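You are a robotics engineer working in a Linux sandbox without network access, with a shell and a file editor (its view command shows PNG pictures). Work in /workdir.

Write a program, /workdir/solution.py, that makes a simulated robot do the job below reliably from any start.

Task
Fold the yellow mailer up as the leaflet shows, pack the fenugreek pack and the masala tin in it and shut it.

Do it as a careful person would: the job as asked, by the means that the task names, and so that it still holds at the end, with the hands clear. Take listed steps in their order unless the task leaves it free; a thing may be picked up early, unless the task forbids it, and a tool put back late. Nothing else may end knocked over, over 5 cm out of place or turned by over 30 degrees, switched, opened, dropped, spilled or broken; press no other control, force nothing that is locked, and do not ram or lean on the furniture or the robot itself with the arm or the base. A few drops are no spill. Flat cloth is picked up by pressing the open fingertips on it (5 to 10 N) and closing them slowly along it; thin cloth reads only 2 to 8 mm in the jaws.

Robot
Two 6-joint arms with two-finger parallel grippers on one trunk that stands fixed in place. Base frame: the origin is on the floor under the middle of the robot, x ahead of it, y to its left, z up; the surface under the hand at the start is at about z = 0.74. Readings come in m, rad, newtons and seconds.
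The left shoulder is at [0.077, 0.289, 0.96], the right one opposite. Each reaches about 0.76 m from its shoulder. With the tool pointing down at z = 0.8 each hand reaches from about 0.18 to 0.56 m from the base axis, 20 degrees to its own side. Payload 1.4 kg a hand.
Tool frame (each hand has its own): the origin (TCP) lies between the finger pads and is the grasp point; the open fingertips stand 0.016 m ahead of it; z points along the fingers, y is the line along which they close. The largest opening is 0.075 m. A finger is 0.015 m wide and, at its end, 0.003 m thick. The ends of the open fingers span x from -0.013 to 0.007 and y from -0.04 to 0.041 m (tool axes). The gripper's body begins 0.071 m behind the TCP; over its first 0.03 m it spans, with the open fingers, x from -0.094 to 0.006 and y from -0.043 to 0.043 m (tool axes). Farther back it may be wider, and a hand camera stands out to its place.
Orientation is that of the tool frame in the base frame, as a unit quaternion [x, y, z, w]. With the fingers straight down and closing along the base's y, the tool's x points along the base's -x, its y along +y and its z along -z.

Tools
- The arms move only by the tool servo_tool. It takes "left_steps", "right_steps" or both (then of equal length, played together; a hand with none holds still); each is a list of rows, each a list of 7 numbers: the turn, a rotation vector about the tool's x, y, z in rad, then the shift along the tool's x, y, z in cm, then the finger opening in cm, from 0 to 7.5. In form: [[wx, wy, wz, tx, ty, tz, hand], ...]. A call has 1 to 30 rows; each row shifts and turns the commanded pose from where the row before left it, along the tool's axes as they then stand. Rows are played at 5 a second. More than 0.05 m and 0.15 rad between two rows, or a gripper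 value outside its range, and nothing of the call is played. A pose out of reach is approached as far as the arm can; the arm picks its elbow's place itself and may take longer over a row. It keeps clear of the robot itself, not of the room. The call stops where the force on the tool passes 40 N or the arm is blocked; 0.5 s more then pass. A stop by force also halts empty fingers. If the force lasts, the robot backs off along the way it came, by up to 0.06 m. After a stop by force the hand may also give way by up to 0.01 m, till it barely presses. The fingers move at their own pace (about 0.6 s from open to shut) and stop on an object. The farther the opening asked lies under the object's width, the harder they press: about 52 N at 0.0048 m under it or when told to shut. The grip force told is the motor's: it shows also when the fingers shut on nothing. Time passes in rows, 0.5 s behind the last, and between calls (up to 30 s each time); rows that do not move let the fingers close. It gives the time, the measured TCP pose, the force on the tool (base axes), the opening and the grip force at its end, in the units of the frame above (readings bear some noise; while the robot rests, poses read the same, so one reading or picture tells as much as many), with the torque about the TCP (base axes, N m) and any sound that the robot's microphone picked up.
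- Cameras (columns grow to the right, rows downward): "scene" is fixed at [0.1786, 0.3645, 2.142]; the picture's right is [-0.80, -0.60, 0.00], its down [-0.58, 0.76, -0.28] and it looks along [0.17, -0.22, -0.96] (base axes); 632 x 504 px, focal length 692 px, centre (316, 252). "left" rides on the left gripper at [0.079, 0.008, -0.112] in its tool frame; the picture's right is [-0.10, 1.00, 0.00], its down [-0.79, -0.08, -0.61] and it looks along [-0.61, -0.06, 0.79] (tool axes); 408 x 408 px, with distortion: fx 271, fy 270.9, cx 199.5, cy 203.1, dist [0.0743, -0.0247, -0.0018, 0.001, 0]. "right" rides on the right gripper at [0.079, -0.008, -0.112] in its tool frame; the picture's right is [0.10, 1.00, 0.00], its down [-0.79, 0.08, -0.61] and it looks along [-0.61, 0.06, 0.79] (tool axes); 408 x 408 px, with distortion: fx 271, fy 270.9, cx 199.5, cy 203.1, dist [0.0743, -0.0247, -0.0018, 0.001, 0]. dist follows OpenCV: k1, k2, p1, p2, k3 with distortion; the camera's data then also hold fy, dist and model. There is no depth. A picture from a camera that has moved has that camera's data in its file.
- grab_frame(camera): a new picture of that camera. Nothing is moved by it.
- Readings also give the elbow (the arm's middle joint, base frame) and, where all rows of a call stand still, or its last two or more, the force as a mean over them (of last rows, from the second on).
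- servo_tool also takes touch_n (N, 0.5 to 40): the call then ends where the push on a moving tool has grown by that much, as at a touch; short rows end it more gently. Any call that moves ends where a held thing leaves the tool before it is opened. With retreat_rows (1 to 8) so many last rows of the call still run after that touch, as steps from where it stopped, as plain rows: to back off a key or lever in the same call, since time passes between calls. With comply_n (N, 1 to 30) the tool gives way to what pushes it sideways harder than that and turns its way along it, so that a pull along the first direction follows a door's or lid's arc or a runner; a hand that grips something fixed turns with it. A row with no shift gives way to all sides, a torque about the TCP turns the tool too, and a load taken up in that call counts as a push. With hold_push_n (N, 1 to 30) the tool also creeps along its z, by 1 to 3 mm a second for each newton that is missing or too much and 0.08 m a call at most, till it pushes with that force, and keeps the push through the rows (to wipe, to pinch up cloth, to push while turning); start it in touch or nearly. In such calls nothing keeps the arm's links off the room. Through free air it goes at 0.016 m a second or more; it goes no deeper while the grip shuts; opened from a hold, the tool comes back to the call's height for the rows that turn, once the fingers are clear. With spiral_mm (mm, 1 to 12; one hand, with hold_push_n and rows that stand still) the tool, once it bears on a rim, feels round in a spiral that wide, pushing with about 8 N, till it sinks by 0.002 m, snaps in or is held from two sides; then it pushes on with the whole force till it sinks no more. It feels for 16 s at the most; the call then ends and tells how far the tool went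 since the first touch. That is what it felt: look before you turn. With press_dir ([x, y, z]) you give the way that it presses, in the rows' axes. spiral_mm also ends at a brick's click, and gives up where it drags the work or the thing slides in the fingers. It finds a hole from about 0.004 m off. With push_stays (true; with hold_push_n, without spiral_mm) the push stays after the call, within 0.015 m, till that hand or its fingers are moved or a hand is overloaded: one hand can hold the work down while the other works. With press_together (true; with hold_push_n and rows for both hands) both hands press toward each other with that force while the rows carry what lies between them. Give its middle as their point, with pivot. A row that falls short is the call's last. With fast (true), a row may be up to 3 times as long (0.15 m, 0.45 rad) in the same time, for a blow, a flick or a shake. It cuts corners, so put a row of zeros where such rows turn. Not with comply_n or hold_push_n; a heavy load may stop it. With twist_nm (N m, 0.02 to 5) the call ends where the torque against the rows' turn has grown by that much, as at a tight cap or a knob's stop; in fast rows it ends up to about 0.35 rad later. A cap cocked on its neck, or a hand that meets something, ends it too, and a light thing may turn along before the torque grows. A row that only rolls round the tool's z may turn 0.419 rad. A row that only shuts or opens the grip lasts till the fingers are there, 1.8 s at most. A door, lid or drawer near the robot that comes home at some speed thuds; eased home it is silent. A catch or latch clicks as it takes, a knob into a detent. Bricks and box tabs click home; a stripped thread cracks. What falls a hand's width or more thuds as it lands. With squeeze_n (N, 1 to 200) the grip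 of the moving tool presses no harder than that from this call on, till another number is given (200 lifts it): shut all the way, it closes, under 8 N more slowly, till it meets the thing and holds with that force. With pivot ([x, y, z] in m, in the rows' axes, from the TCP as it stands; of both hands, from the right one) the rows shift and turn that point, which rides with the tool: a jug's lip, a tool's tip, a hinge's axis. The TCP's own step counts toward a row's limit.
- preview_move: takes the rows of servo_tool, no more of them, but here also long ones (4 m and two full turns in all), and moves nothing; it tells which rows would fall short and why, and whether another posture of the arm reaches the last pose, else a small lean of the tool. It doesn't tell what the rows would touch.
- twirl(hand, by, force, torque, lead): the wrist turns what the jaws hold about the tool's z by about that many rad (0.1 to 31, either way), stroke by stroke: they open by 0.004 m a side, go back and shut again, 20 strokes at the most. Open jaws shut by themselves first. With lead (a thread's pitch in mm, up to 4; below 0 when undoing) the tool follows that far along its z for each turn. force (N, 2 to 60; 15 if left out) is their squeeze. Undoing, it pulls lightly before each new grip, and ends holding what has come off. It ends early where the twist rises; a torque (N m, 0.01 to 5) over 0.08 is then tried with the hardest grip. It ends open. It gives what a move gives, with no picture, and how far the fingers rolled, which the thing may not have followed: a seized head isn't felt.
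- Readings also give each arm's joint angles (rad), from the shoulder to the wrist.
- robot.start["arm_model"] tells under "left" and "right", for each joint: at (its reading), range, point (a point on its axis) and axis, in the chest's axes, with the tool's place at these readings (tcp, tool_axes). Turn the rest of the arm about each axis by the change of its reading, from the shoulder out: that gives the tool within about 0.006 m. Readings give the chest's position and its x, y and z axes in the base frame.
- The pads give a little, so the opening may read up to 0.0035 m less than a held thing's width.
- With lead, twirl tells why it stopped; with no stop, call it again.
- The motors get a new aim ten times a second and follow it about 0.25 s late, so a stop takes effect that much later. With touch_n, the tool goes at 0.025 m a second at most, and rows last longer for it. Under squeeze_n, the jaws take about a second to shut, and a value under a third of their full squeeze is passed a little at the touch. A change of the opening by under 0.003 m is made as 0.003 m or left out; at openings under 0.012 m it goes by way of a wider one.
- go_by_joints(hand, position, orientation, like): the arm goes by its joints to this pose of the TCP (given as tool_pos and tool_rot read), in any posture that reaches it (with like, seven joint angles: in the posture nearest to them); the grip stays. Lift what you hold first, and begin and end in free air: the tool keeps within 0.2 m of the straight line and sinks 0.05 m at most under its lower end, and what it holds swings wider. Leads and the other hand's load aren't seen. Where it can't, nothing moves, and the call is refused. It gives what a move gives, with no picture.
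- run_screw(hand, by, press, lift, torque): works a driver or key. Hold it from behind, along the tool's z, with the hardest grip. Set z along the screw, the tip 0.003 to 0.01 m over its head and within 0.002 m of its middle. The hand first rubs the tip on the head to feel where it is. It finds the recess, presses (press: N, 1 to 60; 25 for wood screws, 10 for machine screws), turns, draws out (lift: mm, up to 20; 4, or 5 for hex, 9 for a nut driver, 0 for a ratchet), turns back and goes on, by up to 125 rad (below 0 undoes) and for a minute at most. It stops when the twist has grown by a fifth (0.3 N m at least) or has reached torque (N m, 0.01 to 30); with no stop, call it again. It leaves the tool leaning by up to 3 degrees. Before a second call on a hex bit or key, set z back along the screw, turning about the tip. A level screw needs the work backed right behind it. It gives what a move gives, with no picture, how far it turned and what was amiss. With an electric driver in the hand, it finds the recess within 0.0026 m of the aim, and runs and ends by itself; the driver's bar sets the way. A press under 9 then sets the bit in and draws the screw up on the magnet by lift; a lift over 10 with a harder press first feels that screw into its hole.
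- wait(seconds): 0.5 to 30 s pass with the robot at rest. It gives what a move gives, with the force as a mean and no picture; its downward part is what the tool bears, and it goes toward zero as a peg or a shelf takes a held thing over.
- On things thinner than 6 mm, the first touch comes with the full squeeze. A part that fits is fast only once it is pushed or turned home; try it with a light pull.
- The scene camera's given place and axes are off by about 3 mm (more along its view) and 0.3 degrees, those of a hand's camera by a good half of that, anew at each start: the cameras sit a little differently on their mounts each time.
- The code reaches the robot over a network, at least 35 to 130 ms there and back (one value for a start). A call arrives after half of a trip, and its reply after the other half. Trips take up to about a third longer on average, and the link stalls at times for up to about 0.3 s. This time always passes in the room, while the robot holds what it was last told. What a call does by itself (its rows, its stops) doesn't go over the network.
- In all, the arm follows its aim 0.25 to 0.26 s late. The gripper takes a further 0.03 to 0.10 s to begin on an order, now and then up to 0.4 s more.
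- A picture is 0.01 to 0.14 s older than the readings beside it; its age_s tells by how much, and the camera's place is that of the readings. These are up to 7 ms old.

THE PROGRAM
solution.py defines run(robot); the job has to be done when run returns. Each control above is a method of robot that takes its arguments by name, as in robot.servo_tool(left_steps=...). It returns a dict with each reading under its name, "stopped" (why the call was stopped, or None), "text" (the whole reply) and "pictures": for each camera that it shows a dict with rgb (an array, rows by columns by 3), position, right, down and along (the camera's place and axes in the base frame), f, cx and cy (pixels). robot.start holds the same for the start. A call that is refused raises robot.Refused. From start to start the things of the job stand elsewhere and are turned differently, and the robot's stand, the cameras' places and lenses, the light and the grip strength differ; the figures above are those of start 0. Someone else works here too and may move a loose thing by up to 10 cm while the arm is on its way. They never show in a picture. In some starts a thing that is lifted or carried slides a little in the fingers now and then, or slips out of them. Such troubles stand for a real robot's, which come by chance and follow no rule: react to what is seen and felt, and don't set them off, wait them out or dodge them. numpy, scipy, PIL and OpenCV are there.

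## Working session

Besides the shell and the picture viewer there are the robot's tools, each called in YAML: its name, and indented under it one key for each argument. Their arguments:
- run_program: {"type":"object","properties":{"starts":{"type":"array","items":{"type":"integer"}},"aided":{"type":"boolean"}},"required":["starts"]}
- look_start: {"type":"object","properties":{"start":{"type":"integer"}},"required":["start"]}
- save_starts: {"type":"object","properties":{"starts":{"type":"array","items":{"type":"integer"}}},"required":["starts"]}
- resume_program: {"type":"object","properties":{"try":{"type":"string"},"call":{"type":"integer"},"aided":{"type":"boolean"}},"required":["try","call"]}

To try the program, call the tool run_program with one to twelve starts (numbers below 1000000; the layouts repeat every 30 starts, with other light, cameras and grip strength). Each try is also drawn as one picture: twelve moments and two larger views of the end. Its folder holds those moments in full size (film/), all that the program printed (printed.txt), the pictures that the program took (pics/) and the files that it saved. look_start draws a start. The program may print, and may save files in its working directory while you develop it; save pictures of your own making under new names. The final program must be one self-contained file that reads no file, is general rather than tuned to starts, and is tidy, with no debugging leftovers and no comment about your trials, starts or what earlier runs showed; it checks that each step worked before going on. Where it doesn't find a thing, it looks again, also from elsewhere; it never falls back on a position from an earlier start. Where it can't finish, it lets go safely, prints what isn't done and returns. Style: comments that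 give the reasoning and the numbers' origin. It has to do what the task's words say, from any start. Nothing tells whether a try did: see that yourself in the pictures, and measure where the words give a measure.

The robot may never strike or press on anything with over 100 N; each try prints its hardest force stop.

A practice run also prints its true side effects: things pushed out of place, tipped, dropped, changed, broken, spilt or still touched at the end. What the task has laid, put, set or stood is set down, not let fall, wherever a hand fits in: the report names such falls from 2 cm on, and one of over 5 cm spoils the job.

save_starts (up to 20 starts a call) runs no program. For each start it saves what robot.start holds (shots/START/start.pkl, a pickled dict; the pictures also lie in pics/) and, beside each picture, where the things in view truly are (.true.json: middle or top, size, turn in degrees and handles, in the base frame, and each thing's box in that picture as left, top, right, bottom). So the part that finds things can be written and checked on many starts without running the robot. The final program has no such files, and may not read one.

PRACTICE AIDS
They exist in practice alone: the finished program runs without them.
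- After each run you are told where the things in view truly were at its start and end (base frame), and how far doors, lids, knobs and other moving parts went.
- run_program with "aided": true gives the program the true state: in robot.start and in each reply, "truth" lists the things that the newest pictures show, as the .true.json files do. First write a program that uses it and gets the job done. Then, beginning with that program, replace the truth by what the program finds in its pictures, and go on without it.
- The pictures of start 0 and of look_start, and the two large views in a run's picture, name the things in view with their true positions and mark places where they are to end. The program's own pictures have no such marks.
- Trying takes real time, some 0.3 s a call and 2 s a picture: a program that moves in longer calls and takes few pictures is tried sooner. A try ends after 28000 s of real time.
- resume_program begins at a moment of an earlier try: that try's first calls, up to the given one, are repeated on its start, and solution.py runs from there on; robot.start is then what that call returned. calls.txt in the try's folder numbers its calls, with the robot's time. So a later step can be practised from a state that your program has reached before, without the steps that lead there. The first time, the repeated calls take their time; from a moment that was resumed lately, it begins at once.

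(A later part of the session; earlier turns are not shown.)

```bash
cd /workdir; cat src/d_sight.py
```

```text
# ---------------------------------------------------------------- pictures
def project(picture, local):
    """Pixels of points given in the camera's axes."""
    x, y = np.moveaxis(local[..., :2] / np.maximum(local[..., 2:], 1e-3), -1, 0)
    if picture.get('dist') is not None:
        k1, k2, p1, p2, k3 = picture['dist']
        r2 = np.minimum(x * x + y * y, 1.6)
        gain = 1 + k1 * r2 + k2 * r2 ** 2 + k3 * r2 ** 3
        x, y = x * gain + 2 * p1 * x * y + p2 * (r2 + 2 * x * x), y * gain + p1 * (r2 + 2 * y * y) + 2 * p2 * x * y
    return np.stack([picture['f'] * x + picture['cx'], picture.get('fy', picture['f']) * y + picture['cy']], -1)


def sample(image, pixels):
    pixels = np.asarray(pixels, np.float32).reshape(-1, pixels.shape[-2], 2)
    return cv2.remap(image, pixels, None, cv2.INTER_LINEAR)


def disc(radius):
    return cv2.getStructuringElement(cv2.MORPH_ELLIPSE, (2 * radius + 1,) * 2)


def camera_pose(picture):
    axes = Rotation.from_matrix(np.array([picture[key] for key in ('right', 'down', 'along')]).T).as_matrix()
    return frame(axes, np.array(picture['position']) * 1000)


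def hand_parts(opening):
    """Convex pieces of the hand, each as its corners."""
    sections = finger_points(opening).reshape(2, len(FINGER), 4, 3)
    return [finger[i:i + 2].reshape(-1, 3) for finger in sections for i in range(len(FINGER) - 1)] \
        + list(CORNERS.reshape(len(BLOCKS), 8, 3))


class View:
    """A picture with its camera's pose; seen is 1 where neither arm is in the way."""

    def __init__(self, picture, hands, rider=None):
        self.picture, self.pose, self.rider = picture, camera_pose(picture), rider
        if rider:
            self.pose = rider.pose() @ shift(rider.seat) @ inverse(rider.read_pose) @ self.pose
        self.colour = cv2.GaussianBlur(picture['rgb'].astype(np.float32), (0, 0), 0.6)
        red, green, blue = np.moveaxis(self.colour, -1, 0)
        self.yellow = np.clip((np.minimum(red, green * 1.25) - blue) / (np.maximum(red, green) * 0.6 + 90), 0, 1)
        hidden = np.zeros(red.shape, np.uint8)
        for hand in hands:
            parts = [moved(hand.pose(), part) for part in hand_parts(hand.width)]
            if hand is rider:
                parts = parts[:-len(BLOCKS) + 1]
                hidden[300:] = 1
            else:
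                joints = forward(hand.side, hand.q)[1]
                ball = unit(lattice(-np.ones(3), np.ones(3), 0.7)) * 55
                parts += [np.vstack([a + ball, b + ball]) for a, b in zip(joints, joints[1:])]
            for part in parts:
                local = moved(inverse(self.pose), part)
                local = local[local[:, 2] > 15]
                if len(local):
                    cv2.fillConvexPoly(hidden, cv2.convexHull(project(picture, local).round().astype(np.int32)), 1)
        self.seen = 1 - cv2.dilate(hidden, disc(7 if rider else 4)).astype(np.float32)
        self.layers = np.dstack([self.yellow, np.log(red + green + 30), self.seen])
        self.pivot = (rider.pose() if rider else self.pose)[:3, 3]
        self.doubt = np.diag(np.square([2, 2, 2, 7, 7, 7] if rider else [0.001] * 6))

    def pixels(self, points):
        return project(self.picture, moved(inverse(self.pose), points))


def fingertip(view, near):
    """Pixel of the dark point that juts up into a light patch of the picture, or None."""
    (x, y), zoom = near.round().astype(int), 4
    patch = cv2.resize(view.picture['rgb'][y - 16:y + 24, x - 16:x + 16, :2].mean(-1).astype(np.float32), None,
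                       fx=zoom, fy=zoom, interpolation=cv2.INTER_CUBIC)
    dark, light = np.percentile(patch, 3), np.median(patch[:20])
    mask = cv2.morphologyEx((patch < (dark + light) / 2).astype(np.uint8), cv2.MORPH_OPEN, np.ones((7, 7), np.uint8))
    labels = cv2.connectedComponents(mask)[1]
    rows, columns = np.nonzero(labels == np.bincount(labels[-1], minlength=2)[1:].argmax() + 1)
    if light - dark < 50 or not len(rows) or rows.min() < 2:
        return None
    return np.array([x - 16.5 + (columns[rows < rows.min() + 4 * zoom].mean() + 0.5) / zoom, y - 16.5 + rows.min() / zoom])


def seat_of(view):
    """How far a hand's camera sits from its given place (tool axes), by where it sees the open fingertips; or None."""
    hand = view.rider
    mount = inverse(hand.read_pose) @ camera_pose(view.picture)
    tips = np.array([(6.5, s * (hand.width / 2 + 1.5), 15.3) for s in (-1, 1)])

    def pixels(seat):
        return project(view.picture, moved(inverse(mount), tips - seat))

    found = [fingertip(view, near) for near in pixels(np.zeros(3))]
    if any(one is None for one in found):
        return None
    fit = least_squares(lambda seat: (pixels(seat) - found).ravel(), np.zeros(3))
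    return fit.x if abs(fit.fun).max() < 1.2 and abs(fit.x).max() < 7 else None


# ---------------------------------------------------------------- the table
CELL, FIRST_CELL = 4, np.array([100, -700])
CELLS = np.stack(np.meshgrid(np.arange(100, 900, CELL), np.arange(-700, 800, CELL), indexing='ij'), -1)


def from_above(view, image, height=0):
    return sample(image, view.pixels(flat(CELLS) + (TABLE + height) * Z))


def cell_of(points):
    index = np.round((points[..., :2] - FIRST_CELL) / CELL).astype(int)
    return tuple(np.moveaxis(np.clip(index, 0, np.array(CELLS.shape[:2]) - 1), -1, 0))


def footprint(outlines, place, shape=CELLS.shape[:2], first=FIRST_CELL):
    mask = np.zeros(shape, np.uint8)
    for outline in outlines:
        corners = (moved(lying(*place), flat(outline))[:, 1::-1] - first[::-1]) / CELL
        cv2.fillConvexPoly(mask, np.round(corners * 16).astype(np.int32), 1, shift=4)
    return mask


def best_match(image, outlines, holes, yaws):
    """(score, place) of the shape that is most like 1 in an image from above, with -1 in its holes and around it."""
    half, best = int(np.linalg.norm(np.vstack(outlines), axis=1).max() / CELL) + 5, (-1, None)
    image = np.pad(image, half)
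    for yaw in yaws:
        whole, hole = (footprint(shapes, (0, 0, yaw), (2 * half + 1,) * 2, np.full(2, -half * CELL)).astype(np.float32)
                       for shapes in (outlines, holes))
        inner = whole - hole
        around = cv2.dilate(whole, disc(3)) - inner
        pattern = (inner / inner.sum() - around / around.sum()) / 2
        _, score, _, (j, i) = cv2.minMaxLoc(cv2.matchTemplate(image, pattern, cv2.TM_CCORR))
        best = max(best, (score, (*CELLS[i, j], yaw)))
    return best[0], np.array(best[1], float)


def find_blank(view):
    yellow = from_above(view, (view.yellow * 5 - 1.5).clip(-1, 1) * view.seen)
    return best_match(yellow, list(OUTLINE.values()), [], range(-180, 180, 4))


def rectangle(length, width):
    return np.array([(-1, -1), (1, -1), (1, 1), (-1, 1)]) * (length, width) / 2


PACK, TIN = 'fenugreek pack', 'masala tin'
# Length, width and height; the white label's length and width; weights of log red, green and blue that pick out the colour.
ITEMS = {PACK: ((110, 54, 18), (92, 37), [(-1, 1, 0), (0, 2, -2)]), TIN: ((85, 52, 18), (68, 34), [(1, -2, 1), (1, 0, -1)])}
BOARD = 9


def hue(view, name):
    """1 where a picture has an item's colour, -1 where it has not."""
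    shade = np.log(view.colour + 10)
    light = (view.colour.min(-1) > 70) & (view.yellow < 0.2)
    grey = np.median(shade[light], axis=0) if light.any() else 0
    return (((shade - grey) @ np.float32(ITEMS[name][2]).T).min(-1) * 6 - 1).clip(-1, 1)


def find_item(view, name, foot=BOARD):
    size, label, _ = ITEMS[name]
    image = from_above(view, hue(view, name) * view.seen, foot + size[2])
    return best_match(image, [rectangle(*size[:2])], [rectangle(*label)], range(-90, 90, 6))


class Ground:
    """Where the table ends in front, where it is free, and how high the things on it may stand."""

    def __init__(self, view, box, items):
        blank = cv2.dilate(footprint(OUTLINE.values(), place_of(box)), disc(3))
        known = from_above(view, view.seen) > 0.99
        colour = cv2.GaussianBlur(np.log(from_above(view, view.colour) + 10), (0, 0), 1)
        tint = colour - np.median(colour[known & (cv2.dilate(blank, disc(6)) > blank)], axis=0)
        # The bare table changes only slowly in brightness, under soft shadows, and hardly at all in tint.
        busy = (np.hypot(*np.gradient(colour.mean(-1))) > 0.04) | (np.ptp(tint, axis=-1) > 0.25)
        plain = cv2.morphologyEx((known & ~busy) | blank, cv2.MORPH_OPEN, disc(3))
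        labels = cv2.connectedComponents(plain, connectivity=4)[1]
        free = labels == labels[cell_of(box[:3, 3])]
        bright = free & (tint.mean(-1) > -0.4)
        first = bright.argmax(0)
        columns = np.flatnonzero(bright.any(0) & known[np.maximum(first - 5, 0), range(len(first))])
        self.edge = min(np.percentile(np.r_[CELLS[first[columns], 0, 0], box[0, 3]], 30) - 8, box[0, 3] - 90)
        front = CELLS[..., 0] < self.edge + 25
        self.margin = cv2.distanceTransform((free | front).astype(np.uint8), cv2.DIST_L2, 3) * CELL
        things = cv2.morphologyEx((known & busy & ~free & ~front).astype(np.uint8), cv2.MORPH_CLOSE, disc(5))
        # The board with what lies on it stands 27 mm high, cloths and the leaflet's lower part up to 120 mm.
        low = np.min([np.linalg.norm(CELLS - place[:2], axis=-1) for place in items], 0) < 115
        self.height = cv2.dilate(cv2.morphologyEx(things, cv2.MORPH_OPEN, disc(3)) * np.where(low, 28, 120).astype(np.uint8), disc(2))

    def above(self, points):
        """How far points lie above the things on the table."""
        height = self.height[cell_of(points)]
        return np.where(height > 0, points[..., 2] - TABLE - height, 99)

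    def bears(self, box, angles):
        """Whether the box can lie there: its floor on the table and all of it clear of other things."""
        points = moved(box, cloud(angles)[::3])
        corners = moved(box, flat(OUTLINE['floor']))
        return (corners[..., 0].min(-1) > self.edge - 10) & (self.margin[cell_of(points)].min(-1) > 8)


# ---------------------------------------------------------------- fitting the box to pictures
SLOTS = [anticlockwise([(s * 94, t * 18), (s * 100, t * 18), (s * 100, t * 45), (s * 94, t * 45)])[::-1]
         for s in (1, -1) for t in (1, -1)]


def lineage(name):
    return [name] + lineage(PANELS[name][0]) if PANELS[name][0] else []


def edge_table():
    """Points on the panels' outlines, their outward normals, their panels and the panel joined there (-1: cut edge)."""
    rows = []
    for name, outline in [*OUTLINE.items(), *(('floor', slot) for slot in SLOTS)]:
        for point, normal in zip(*rim(outline, 5)):
            u, v = abs(point[0]), point[1]
            # The thumb notch and the locking tabs are not in the outlines.
            if (u < 12 and v < -120) or (u > 234 and 16 < abs(v) < 47):
                continue
            joined = [INDEX[to] for to in NAMES if to != name and outside(to, point + normal) < 0]
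            rows.append((point, normal, INDEX[name], (joined + [-1])[0] if outline is OUTLINE[name] else -1))
    return [np.array(column) for column in zip(*rows)]


EDGE_POINT, EDGE_NORMAL, EDGE_PANEL, EDGE_JOINED = edge_table()
RIDES_ON = np.array([[to in lineage(name) for to in NAMES] for name in NAMES])
CREASE_POINT, _, CREASE_AXIS = map(np.array, zip(*[crease(name) for name in NAMES[1:2] + NAMES[1:]]))


def first_hit(panels, eye, rays):
    """For each ray, the panel that it meets first (-1: none) and how far away."""
    far = np.full((len(NAMES) + 1, len(rays)), 1e6, np.float32)
    for i, name in enumerate(NAMES):
        start, way = moved(inverse(panels[i]), eye), rays @ panels[i, :3, :3]
        run = (HALF * np.sign(start[2]) - start[2]) / (way[:, 2] + 1e-9)
        far[i + 1] = np.where((run > 0) & (outside(name, start + way * run[:, None]) < 0), run, 2e6)
    return far.argmin(0) - 1, far.min(0)


class Fit:
    """The box's place, its creases' angles and the errors of the cameras' poses, fitted to the card's edges.
    x holds them in this order, the errors as a turn (degrees) about each view's pivot and a shift (mm)."""

    def __init__(self, views, place, angles, spreads):
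        self.views = views
        self.prior = np.r_[place, [angles.get(name, 0) for name in NAMES], np.zeros(6 * len(views))]
        self.weight = np.linalg.inv(block_diag(np.diag(np.square(spreads) + 1e-6), *(view.doubt for view in views)))
        self.x = self.prior.copy()

    def error(self, k):
        return slice(3 + len(NAMES) + 6 * k, 9 + len(NAMES) + 6 * k)

    def angles(self):
        return dict(zip(NAMES[1:], self.x[4:]))

    def panels(self):
        return lying(*self.x[:3]) @ folded(self.angles())

    def camera(self, k):
        view, error = self.views[k], self.x[self.error(k)]
        return shift(view.pivot + error[3:]) @ frame(from_rotvec(np.radians(error[:3]))) @ shift(-view.pivot) @ view.pose

    def edges(self, k, panels):
        """The edges that a view should show: their panels, their points on the face turned to the camera, the way
        out across them, and whether more card lies beyond."""
        view, camera = self.views[k], self.camera(k)
        eye, normals = camera[:3, 3], panels[:, :3, 2]
        face = np.sign(((eye - panels[:, :3, 3]) * normals).sum(1))
        spots = EDGE_POINT + np.outer(face[EDGE_PANEL], HALF * Z)
        rays = unit(carried(panels, EDGE_PANEL, spots) - eye)
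        local = rays @ camera[:3, :3]
        some = np.flatnonzero((local[:, 2] > 0.55) & (abs((rays * normals[EDGE_PANEL]).sum(1)) > 0.05)
                              & (sample(view.seen, project(view.picture, local)[None])[0] > 0.9))
        rays, own, joined = rays[some], EDGE_PANEL[some], EDGE_JOINED[some]
        outward = (panels[own, :3, :3] @ EDGE_NORMAL[some, :, None])[..., 0]
        across = unit(np.cross(np.cross(normals[own], outward), rays))
        across *= np.sign((across * outward).sum(1, keepdims=True))
        steps = np.array([-0.6, 1.2, 3])[:, None, None] / view.picture['f']
        inner, near, beyond = first_hit(panels, eye, (rays + across * steps).reshape(-1, 3))[0].reshape(3, -1)
        # Between panels that lie nearly parallel there is no step in the shading.
        alike = (beyond >= 0) & (abs((normals[own] * normals[beyond]).sum(1)) > cos(22))
        good = (inner == own) & ((near == beyond) | (near < 0)) & ~alike & ~((joined == beyond) & (joined > own))
        return own[good], spots[some][good], across[good], beyond[good] >= 0

    def measure(self, k, panels, edges, reach):
        """Where the picture has these edges (pixels outward), how clear they are there (0 to 1), and how many pixels
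        a millimetre in each direction makes."""
        view, back, (own, spots, across, inside) = self.views[k], inverse(self.camera(k)), edges
        points = carried(panels, own, spots)
        pixels, *nudged = project(view.picture, moved(back, points + np.vstack([np.zeros(3), np.eye(3)])[:, None]))
        rates = np.stack([one - pixels for one in nudged], 1)
        normal = unit((rates * across[..., None]).sum(1))
        steps = np.arange(-reach - 1.5, reach + 1.6, 0.5)
        yellow, shade, seen = np.moveaxis(sample(view.layers, pixels[:, None] + normal[:, None] * steps[:, None]), -1, 0)
        step = np.where(inside[:, None], abs(shade[:, :-4] - shade[:, 4:]) / 0.12 * (np.maximum(yellow[:, :-4], yellow[:, 4:]) > 0.3),
                        (yellow[:, :-4] - yellow[:, 4:]) / 0.2 * (yellow[:, 4:] < 0.45))
        step *= (seen[:, :-4] > 0.9) & (seen[:, 4:] > 0.9)
        before, here, after, steps = step[:, :-2], step[:, 1:-1], step[:, 2:], steps[3:-3]
        peaks = np.where((here >= before) & (here >= after), np.minimum(here, 1.5 + 0.1 * here), 0)
        rows, best = np.arange(len(own)), (peaks * np.exp(-0.5 * (steps / reach) ** 2)).argmax(1)
        a, b, c = before[rows, best], here[rows, best], after[rows, best]
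        found = steps[best] + 0.5 * np.clip(0.5 * (a - c) / np.minimum(a - 2 * b + c, -1e-6), -1, 1)
        return found, np.clip(peaks[rows, best] * 1.6 - 0.6, 0, 1), (rates * normal[:, None]).sum(-1), points

    def slopes(self, k, panels, own, rate, points):
        """How many pixels outward each edge point moves for each entry of x."""
        slopes, moment = np.zeros((len(own), len(self.x))), np.cross(points, rate)
        hinges, axes = carried(panels, np.arange(len(NAMES)), CREASE_POINT), (panels[:, :3, :3] @ CREASE_AXIS[..., None])[..., 0]
        slopes[:, :2] = rate[:, :2]
        slopes[:, 2] = np.radians(np.cross(points - panels[0, :3, 3], rate)[:, 2])
        slopes[:, 3:3 + len(NAMES)] = np.radians(moment @ axes.T - rate @ np.cross(axes, hinges).T) * RIDES_ON[own]
        slopes[:, self.error(k)] = -np.c_[np.radians(np.cross(points - self.views[k].pivot, rate)), rate]
        return slopes

    def refine(self, reaches):
        """Draw the model's edges onto the pictures', searching less far each time."""
        for turn_, reach in enumerate(reaches):
            panels = self.panels()
            if turn_ % 2 == 0:
                shown = [self.edges(k, panels) for k in range(len(self.views))]
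            rows = []
            for k, edges in enumerate(shown):
                if len(edges[0]):
                    found, clear, rate, points = self.measure(k, panels, edges, reach)
                    # The card's outline is known to about half a millimetre, a picture's edge to a third of a pixel.
                    noise = np.hypot(max(0.35, reach / 6), np.linalg.norm(rate, axis=1) * 0.5) * np.where(edges[3], 1.5, 1)
                    rows.append((self.slopes(k, panels, edges[0], rate, points), found, clear, noise, np.full(len(found), k), edges[0]))
            if not rows:
                raise Trouble('the box is out of sight')
            slopes, found, clear, noise, self.view_of, self.panel_of = map(np.concatenate, zip(*rows))
            change = np.zeros(len(self.x))
            for slack in (4, 2, 1.5, 1.5):
                # Neighbouring points share their errors, so that some six of them count as one.
                trust = clear / (1 + ((found - slopes @ change) / noise / slack) ** 2) / noise ** 2 / 6
                self.sureness = slopes.T @ (slopes * trust[:, None]) + self.weight
                change = np.linalg.solve(self.sureness, slopes.T @ (trust * found) + self.weight @ (self.prior - self.x))
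            self.x = self.x + change
            self.miss = found - slopes @ change
            self.met = clear * (abs(self.miss) < 1 + 1.5 * noise)
        return self
```

```bash
cd /workdir; cat src/e_job.py
```

```text
# ---------------------------------------------------------------- the job
FRONT, BACK = 'front wall', 'back wall'
SIGN = {LEFT: -1, RIGHT: 1}
FLOOR_SPOTS = [(u, v, 0) for u in (-80, -40, 0, 40, 80) for v in (-30, 0, 25)]
WALL_SPOTS = [(u, v, 0) for u in (-158, 158) for v in (-25, 0, 20)]
PLACES = np.array([(x, y, yaw) for x in range(320, 440, 20) for y in range(-40, 370, 40) for yaw in range(-130, -49, 10)], float)
HOME = np.array([365, 120, -95])


PERCHES = np.array([(x, y, z) for x in (110, 170, 230, 290) for y in range(-750, 751, 50) for z in (880, 930)], float)


class Job(Sight):
    def perch(self, hand, boxes, far=310, watch=None):
        """Send a hand to wait beside the box, with its camera on it and out of the scene camera's way."""
        watch = np.vstack([moved(box, cloud(self.angles)[::20]) for box in boxes]) if watch is None else watch
        away = PERCHES - boxes[-1][:3, 3]
        bearing = np.degrees(np.arctan2(away[:, 1], away[:, 0]))
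        poses = frame(spin(Z, np.radians(np.round(bearing / 15) * 15)) @ upright(0, 0, 0)[:3, :3], PERCHES)
        q, margin = backward(hand.side, poses)
        distance = np.min([np.linalg.norm((PERCHES - box[:3, 3])[:, :2], axis=1) for box in boxes], 0)
        good = np.flatnonzero((away[:, 1] * SIGN[hand.side] < -150) & (margin > 0.15) & (trunk_gap(poses) > 10) & (distance > 295)
                              & (self.ground.above(moved(poses, HULL)).min(-1) > 15))
        arm = np.concatenate([bones(forward(hand.side, q[good])[1]), moved(poses[good], BLOCKS.mean(1)), PERCHES[good, None]], 1) - self.eye
        aside = np.linalg.norm(np.cross(arm[:, :, None], unit(watch - self.eye)), axis=-1).min(1)
        cost = 12 * (aside < 65).mean(1) + abs(distance[good] - far) / 100 + abs(abs(bearing[good]) - 105) / 60 + PERCHES[good, 2] / 200
        pose = poses[good[cost.argmin()]]
        if np.linalg.norm(forward(hand.side, hand.goal)[0] - forward(hand.side, hand.joints_for(pose)[0])[0]) > 25:
            self.travel(hand, pose, 75)

    def review(self, **how):
        """Both hands aside, the one that lies on top first, and a look with all three cameras."""
        for hand in sorted(self.hands.values(), key=lambda hand: -hand.pose()[2, 3]):
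            self.perch(hand, [self.box], **how)
        self.survey()

    def get_bearings(self):
        """Find the blank and what stands around it, with both arms far out of the picture."""
        self.eye = camera_pose(self.robot.start['pictures']['scene'])[:3, 3]
        for wide in (False, True):
            if wide:
                for hand in sorted(self.hands.values(), key=lambda hand: -abs(hand.pose()[1, 3])):
                    self.perch(hand, [self.box], 560, flat(lattice((230, -420), (700, 520), 60)) + TABLE * Z)
            view = self.view('scene')
            self.box = lying(*find_blank(view)[1])
            self.ground = Ground(view, self.box, [find_item(view, name)[1] for name in ITEMS])
        self.review()

    def plan(self, work, hold=None):
        """Choose hand and ways.  Where the box lies badly for all of them, it is first drawn to a better place."""
        for attempt in range(3):
            best = choose(self.box, self.ground, work, hold)
            if attempt == 2 or (best and best[0] > work.merit.max() + (hold.merit.max() - 1.3 if hold else 0) + 0.5):
                break
            place = self.better_place(work, hold, best[0] + 0.2 if best else -9)
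            if place is None:
                break
            self.drag(place)
        if best is None:
            raise Trouble('no way to get at it')
        note('plan %.2f %s room %.0f' % (best[0], best[1], work.room[best[2]]), hold and self.tell(hold.poses[best[3], 0]), self.tell(work.poses[best[2], 1]))
        _, side, i, j = best
        idle = self.hands[other(side)]
        if not hold and arms_gap(side, backward(side, self.box @ work.poses[i])[0], idle.q).min() < 40:
            self.perch(idle, [self.box], 560)
        return self.hands[side], i, j

    def better_place(self, work, hold, least):
        places = PLACES
        if self.angles.get(FRONT, 0) < 20:
            places = np.unique(PLACES * (1, 1, 0) + place_of(self.box) * Z, axis=0)
        places = places[self.ground.bears(lying(*places.T), self.angles)]
        toll = sum(np.linalg.norm((places - to) * (1, 1, 3), axis=1) for to in (place_of(self.box), HOME)) / 500
        hope = [max(work.hope(side, lying(*place)) for side in SIDES) for place in places] - toll
        best, worth = None, -9
        for i in np.argsort(-hope)[:16]:
            found = choose(lying(*places[i]), self.ground, work, hold, 0.13)
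            if found and found[0] > least and found[0] - toll[i] > worth:
                best, worth = places[i], found[0] - toll[i]
        return best

    def drag(self, place):
        """Draw the blank over the table: by its front wall, or by a fingertip pressed on it while all is still flat."""
        note('drag', place_of(self.box), place)
        front = self.angles.get(FRONT, 0)
        if front < 20:
            ways = hold_ways([self.angles] * 2, [(0, 65, 0)])
        else:
            held = {**self.angles, FRONT: max(front, 72)}
            ways = pinch_ways(FRONT, [self.angles, held], held)
        for share in (1, 0.6, 0.3):
            goal = place_of(self.box) + (place - place_of(self.box)) * share
            found = []
            for side in SIDES:
                there = {i: (score, q) for score, i, q in ways.ranked(side, lying(*goal), self.ground, 0.08)}
                found += [(score + there[i][0], side, i) for score, i, q in ways.ranked(side, self.box, self.ground, 0.08)
                          if i in there and abs(q - there[i][1]).max() < 2]
            if found:
                break
        else:
            raise Trouble('no way to draw the blank along')
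        _, side, i = max(found)
        hand, pose = self.hands[side], ways.poses[i, -1]
        self.perch(self.hands[other(side)], [self.box, lying(*goal)])
        self.brace(hand, ways.poses[i], 0 if front >= 20 else 12)
        steps = [inverse(self.box) @ lying(*p) for p in np.linspace(place_of(self.box), goal, 4)]
        force = NO_FORCE if front >= 20 else 5 * unit(steps[-1][:3, 3]) - 12 * Z
        self.move(hand, [(step @ pose, 0, force) for step in steps], step=16, swing=0.06)
        self.box = lying(*goal)
        self.unbrace(hand)
        self.review()

    def pinch(self, hand, near, held, force=NO_FORCE):
        self.move(hand, [near], step=15, hold=1)
        self.move(hand, [(near, 16), (held, 0, force)], step=5, hold=4, squeeze_n=40)
        if hand.width < 1:
            raise Trouble('the jaws shut on nothing')

    def let_go(self, hand, pose):
        self.move(hand, [(pose, 40)] * 4 + [pose @ shift(-45 * Z)], hold=0)

    def brace(self, hand, poses, press=None):
        """Take hold of the box: one pose pins it to the table, several grip its front wall."""
        self.holds[hand.side] = poses
        if len(poses) == 1:
            self.travel(hand, self.box @ shift(25 * Z) @ poses[0], 0)
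            self.look(hand)
            self.move(hand, [shift(8 * Z) @ poses[0], poses[0]], hold=1)
            self.move(hand, [(poses[0], 0, -part * (press or 16) * Z) for part in (0.3, 0.6, 1)])
        else:
            self.travel(hand, self.box @ poses[0], 44)
            self.look(hand)
            self.pinch(hand, poses[1], poses[2], -(10 if press is None else press) * Z)

    def unbrace(self, hand):
        poses, pose = self.holds.pop(hand.side), self.at(hand)
        if len(poses) == 1:
            self.move(hand, [(pose, 0, -8 * Z), pose, shift(20 * Z) @ pose], hold=0)
        else:
            self.let_go(hand, poses[2])

    def bite(self, name, places, width, touching, risen):
        ways = bite_ways(name, {**self.angles, name: risen}, places, width, touching)
        hand, i, _ = self.plan(ways)
        bite = ways.details[i]
        self.travel(hand, self.box @ bite.pose(-2.3, 25 + width * sin(risen)), bite.opening)
        self.look(hand)
        self.move(hand, [bite.pose(-2.3, 9)], step=20)
        self.settle(hand)
        point = TIP + Y * bite.inward * (11 if risen < 4 else 22)
        down, press = bite.pose(-2.3, 2.5), -16 * Z
        self.move(hand, [down, (down, None, -3 * Z)], point, hold=1)
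        self.move(hand, [(bite.pose(-2.3, 4), None, press / 2), (bite.pose(-2.3, 4), None, press)], point, hold=0)
        self.move(hand, [(bite.pose(-2.3, 4), bite.edge - 9, press)], point, squeeze_n=8)
        shut = hand.width + 2
        point = TIP + Y * bite.inward * shut / 2
        inset = (bite.point - moved(self.at(hand), point)) @ bite.out
        for tilt, squeeze in ((10, 9), (42, 13 if risen < 20 else 9)):
            self.move(hand, [(bite.pose(tilt, 3.5, shut, inset), None, press)], point, swing=0.03, hold=0, squeeze_n=squeeze)
        self.move(hand, [(bite.pose(42, 4, shut, inset), 75, -5 * Z)], point, hold=3)
        self.move(hand, [bite.pose(42, 4, shut, inset), bite.pose(34, 25, shut, inset + 4), bite.pose(10, 65)], point)
        self.review()

    def fold(self, name, changes, entry, also, holds, dwell, back, press=0):
        """Pinch a panel and carry it through these changes of the creases, then part of the way back."""
        path = [dict(self.angles)] + [{**self.angles, **change} for change in changes]
        entry = {**self.angles, **entry}
        work = pinch_ways(name, path, entry, also)
        hold = holds and hold_ways(path, holds)
        hand, i, j = self.plan(work, hold)
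        helper = self.hands[other(hand.side)]
        if hold:
            self.brace(helper, hold.poses[j])
        self.travel(hand, self.box @ work.poses[i, 0], 44)
        self.look(hand)
        self.pinch(hand, *work.poses[i, 1:3], -press * Z)
        parts = np.linspace(0, 1, 13)
        arc = [folded(between([entry] + path[1:], part))[INDEX[name]] @ work.details[i] for part in parts]
        self.move(hand, [(pose, 0, -press * Z) for pose in arc[1:]], step=14)
        self.wait(dwell)
        arc = [pose for pose, part in zip(arc, parts) if part >= back][::-1]
        self.move(hand, [(pose, 0, -press / 2 * Z) for pose in arc])
        self.let_go(hand, arc[-1])
        if hold:
            self.unbrace(helper)
        self.review()

    def push(self, name, changes, spots, holds, dwell, touching=(), spring=65, sways=((0, 0),), leans=LEANS):
        path = [dict(self.angles)] + [{**self.angles, **change} for change in changes]
        work = push_ways(name, path, spots, touching, sways, leans)
        hold = hold_ways(path, holds) if holds else grip_ways(path)
        hand, i, j = self.plan(work, hold)
        holder = self.hands[other(hand.side)]
        self.brace(holder, hold.poses[j])
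        self.travel(hand, self.box @ work.poses[i, 0], 0)
        self.look(hand)
        self.move(hand, [work.poses[i, 1]], step=15, hold=0)
        span = max(goal - path[0].get(key, 0) for key, goal in changes[-1].items())
        parts = np.linspace(0, 1, int(span / 8) + 2)
        arc = [pushing(name, path, *work.details[i], part) for part in parts]
        self.move(hand, arc, step=14)
        self.wait(dwell)
        back = [pose for pose, part in zip(arc, parts) if (1 - part) * span < spring + 15][::-1]
        self.move(hand, back + [back[-1] @ shift(-45 * Z)], hold=0)
        self.unbrace(holder)
        self.review()

    def ear(self, side, wall):
        s, name, up = SIGN[side], f'{side} {wall.split()[0]} ear', self.angles[wall]
        start = self.angles.get(name, 0)
        changes = [{name: start + (142 - start) * part, wall: up + give} for part, give in ((.25, 4), (.5, 1), (.75, -4), (1, -8))]
        if wall == FRONT:
            spots, sways = [((s * 143, -84), (s * 138, -84))], [(0, 0), (-25 * s, 0)]
        else:
            spots, sways = [((s * 147, 98), (s * 143, 98))], [(-30 * s, -25), (-50 * s, -20)]
        self.push(name, changes, spots, FLOOR_SPOTS + [(-s * 125, v, 0.5) for v in (-20, 10)], 8, (), 60, sways)

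    def roll(self, side):
        work = roll_ways(side, {**self.angles, FRONT: 90})
        hold = grip_ways([self.angles] + [stage[0] for stage in work.stages[2:]])
        hand, i, j = self.plan(work, hold)
        holder, roll = self.hands[other(hand.side)], work.details[i]
        self.brace(holder, hold.poses[j])
        self.travel(hand, self.box @ work.poses[i, 0], roll.at(0)[1])
        self.look(hand)
        self.settle(hand)
        last = len(roll.keys) - 1
        self.move(hand, [roll.at(step)[:2] for step in np.arange(0, last - 1, 0.2)], step=12, hold=0, squeeze_n=200)
        self.move(hand, [roll.at(step)[:2] for step in np.linspace(last - 1, last, 7)], hold=0, squeeze_n=30)
        end = roll.at(last)[0]
        self.move(hand, [(end, 0)], hold=8, squeeze_n=30)
        self.move(hand, [(end, hand.width + 20)] * 4 + [end @ shift(-70 * Z)], hold=0, squeeze_n=200)
        self.unbrace(holder)
        self.review()

    def angle(self, *names):
        return sum(self.angles.get(name, 0) for name in names)

    def until(self, done, act, what, tries=4):
        """Repeat a step till the pictures show it done."""
        for attempt in range(tries):
            if done():
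                return
            note('--', what, attempt)
            try:
                act(attempt)
            except Trouble as trouble:
                note('TROUBLE', trouble)
                self.back_off()
        if not done():
            raise Trouble(what)

    def back_off(self):
        """Both hands let go and draw back along their fingers."""
        for hand in sorted(self.hands.values(), key=lambda hand: hand.side in self.holds):
            if np.linalg.norm(self.at(hand)[:2, 3]) < 290:
                hand.restart()
                pose, opening = self.at(hand), 0 if hand.width < 1 else min(75, hand.width + 25)
                try:
                    self.move(hand, [(pose, opening)] * 4 + [pose @ shift(-45 * Z)], hold=0, squeeze_n=200)
                except Trouble:
                    pass
        self.holds.clear()
        self.review()

    def raise_walls(self):
        self.until(lambda: self.angle(FRONT) > 30,
                   lambda _: self.bite(FRONT, (-60, -35, 35, 60), 63, (FRONT,), self.angle(FRONT)), 'front wall not lifted')
        self.until(lambda: self.angle(FRONT) > 76, lambda attempt: self.push(
            FRONT, [{FRONT: 160 + 5 * attempt}], [((u, -116), (u, -114)) for u in (-70, -35, 35, 70)],
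            [(u, v, 0) for u in (-130, -85, 85, 130) for v in (15, 35)] + [(u, 90, 0) for u in (-60, 0, 60)],
            12, (), 65, [(0, 0), (0, 20), (0, 40)]), 'front wall not up')
        for side in SIDES:
            names = side + ' inner wall', side + ' wall top'
            self.until(lambda: self.angle(*names) > 18,
                       lambda _: self.bite(names[0], (-8, 8), 62, names, self.angle(*names)), f'{names[0]} not lifted')

        def lift_lid(attempt):
            wing, back = 'right wing' if attempt < 6 else 'left wing', self.angle(BACK)
            if self.angle(wing) < 19:
                self.bite(wing, (199,), 54, (wing,), self.angle(wing))
            else:
                self.fold(wing, [{wing: 56 - 14 * i, BACK: back + (100 - back) * i / 4} for i in (1, 2, 3, 4)], {wing: 55}, ('lid',),
                          FLOOR_SPOTS + [(u, v, 0.2) for u in (-135, 135) for v in (-25, 20)], 12, 0.5)

        self.until(lambda: self.angle(BACK) > 33, lift_lid, 'lid not lifted', 11)
        self.until(lambda: self.angle(BACK) > 58, lambda _: self.push(
            'flap', [{BACK: 130}], [((u, 275), (u, 262)) for u in (-60, -30, 0, 30, 60)], WALL_SPOTS, 12, ('lid',), 55), 'lid not up')
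        self.until(lambda: self.angle(BACK) > 83, lambda attempt: self.push(
            'lid', [{BACK: 153 + 5 * attempt}], [((u, v),) for u in (-78, 78) for v in (145, 170)], WALL_SPOTS, 12,
            (BACK, 'left wing', 'right wing'), 65, [(0, 0), (0, -20), (0, -40)],
            [(s * a, b) for s in (-1, 1) for a in (45, 55, 65, 75) for b in (-10, 0, 10, 20, 30)]), 'back wall not up', 3)

    def fold_ears(self):
        for side in SIDES:
            for wall in (FRONT, BACK):
                name = f'{side} {wall.split()[0]} ear'
                self.until(lambda: self.angle(name) > 70, lambda _: self.ear(side, wall), f'{name} not in')

    def lock_sides(self):
        self.until(lambda: self.angle(BACK) > 82, lambda attempt: self.push(
            'flap', [{BACK: 97 + 4 * attempt, 'lid': self.angle('lid') + 10}], [((u, 275),) for u in (-60, -30, 0, 30, 60)], FLOOR_SPOTS, 3,
            ('lid',), 99), 'back wall leans', 2)
        for side in (RIGHT, LEFT):
            self.until(lambda: self.angle(side + ' wall top', side + ' inner wall') > 165, lambda _: self.roll(side),
                       f'{side} wall not locked', 2)
```

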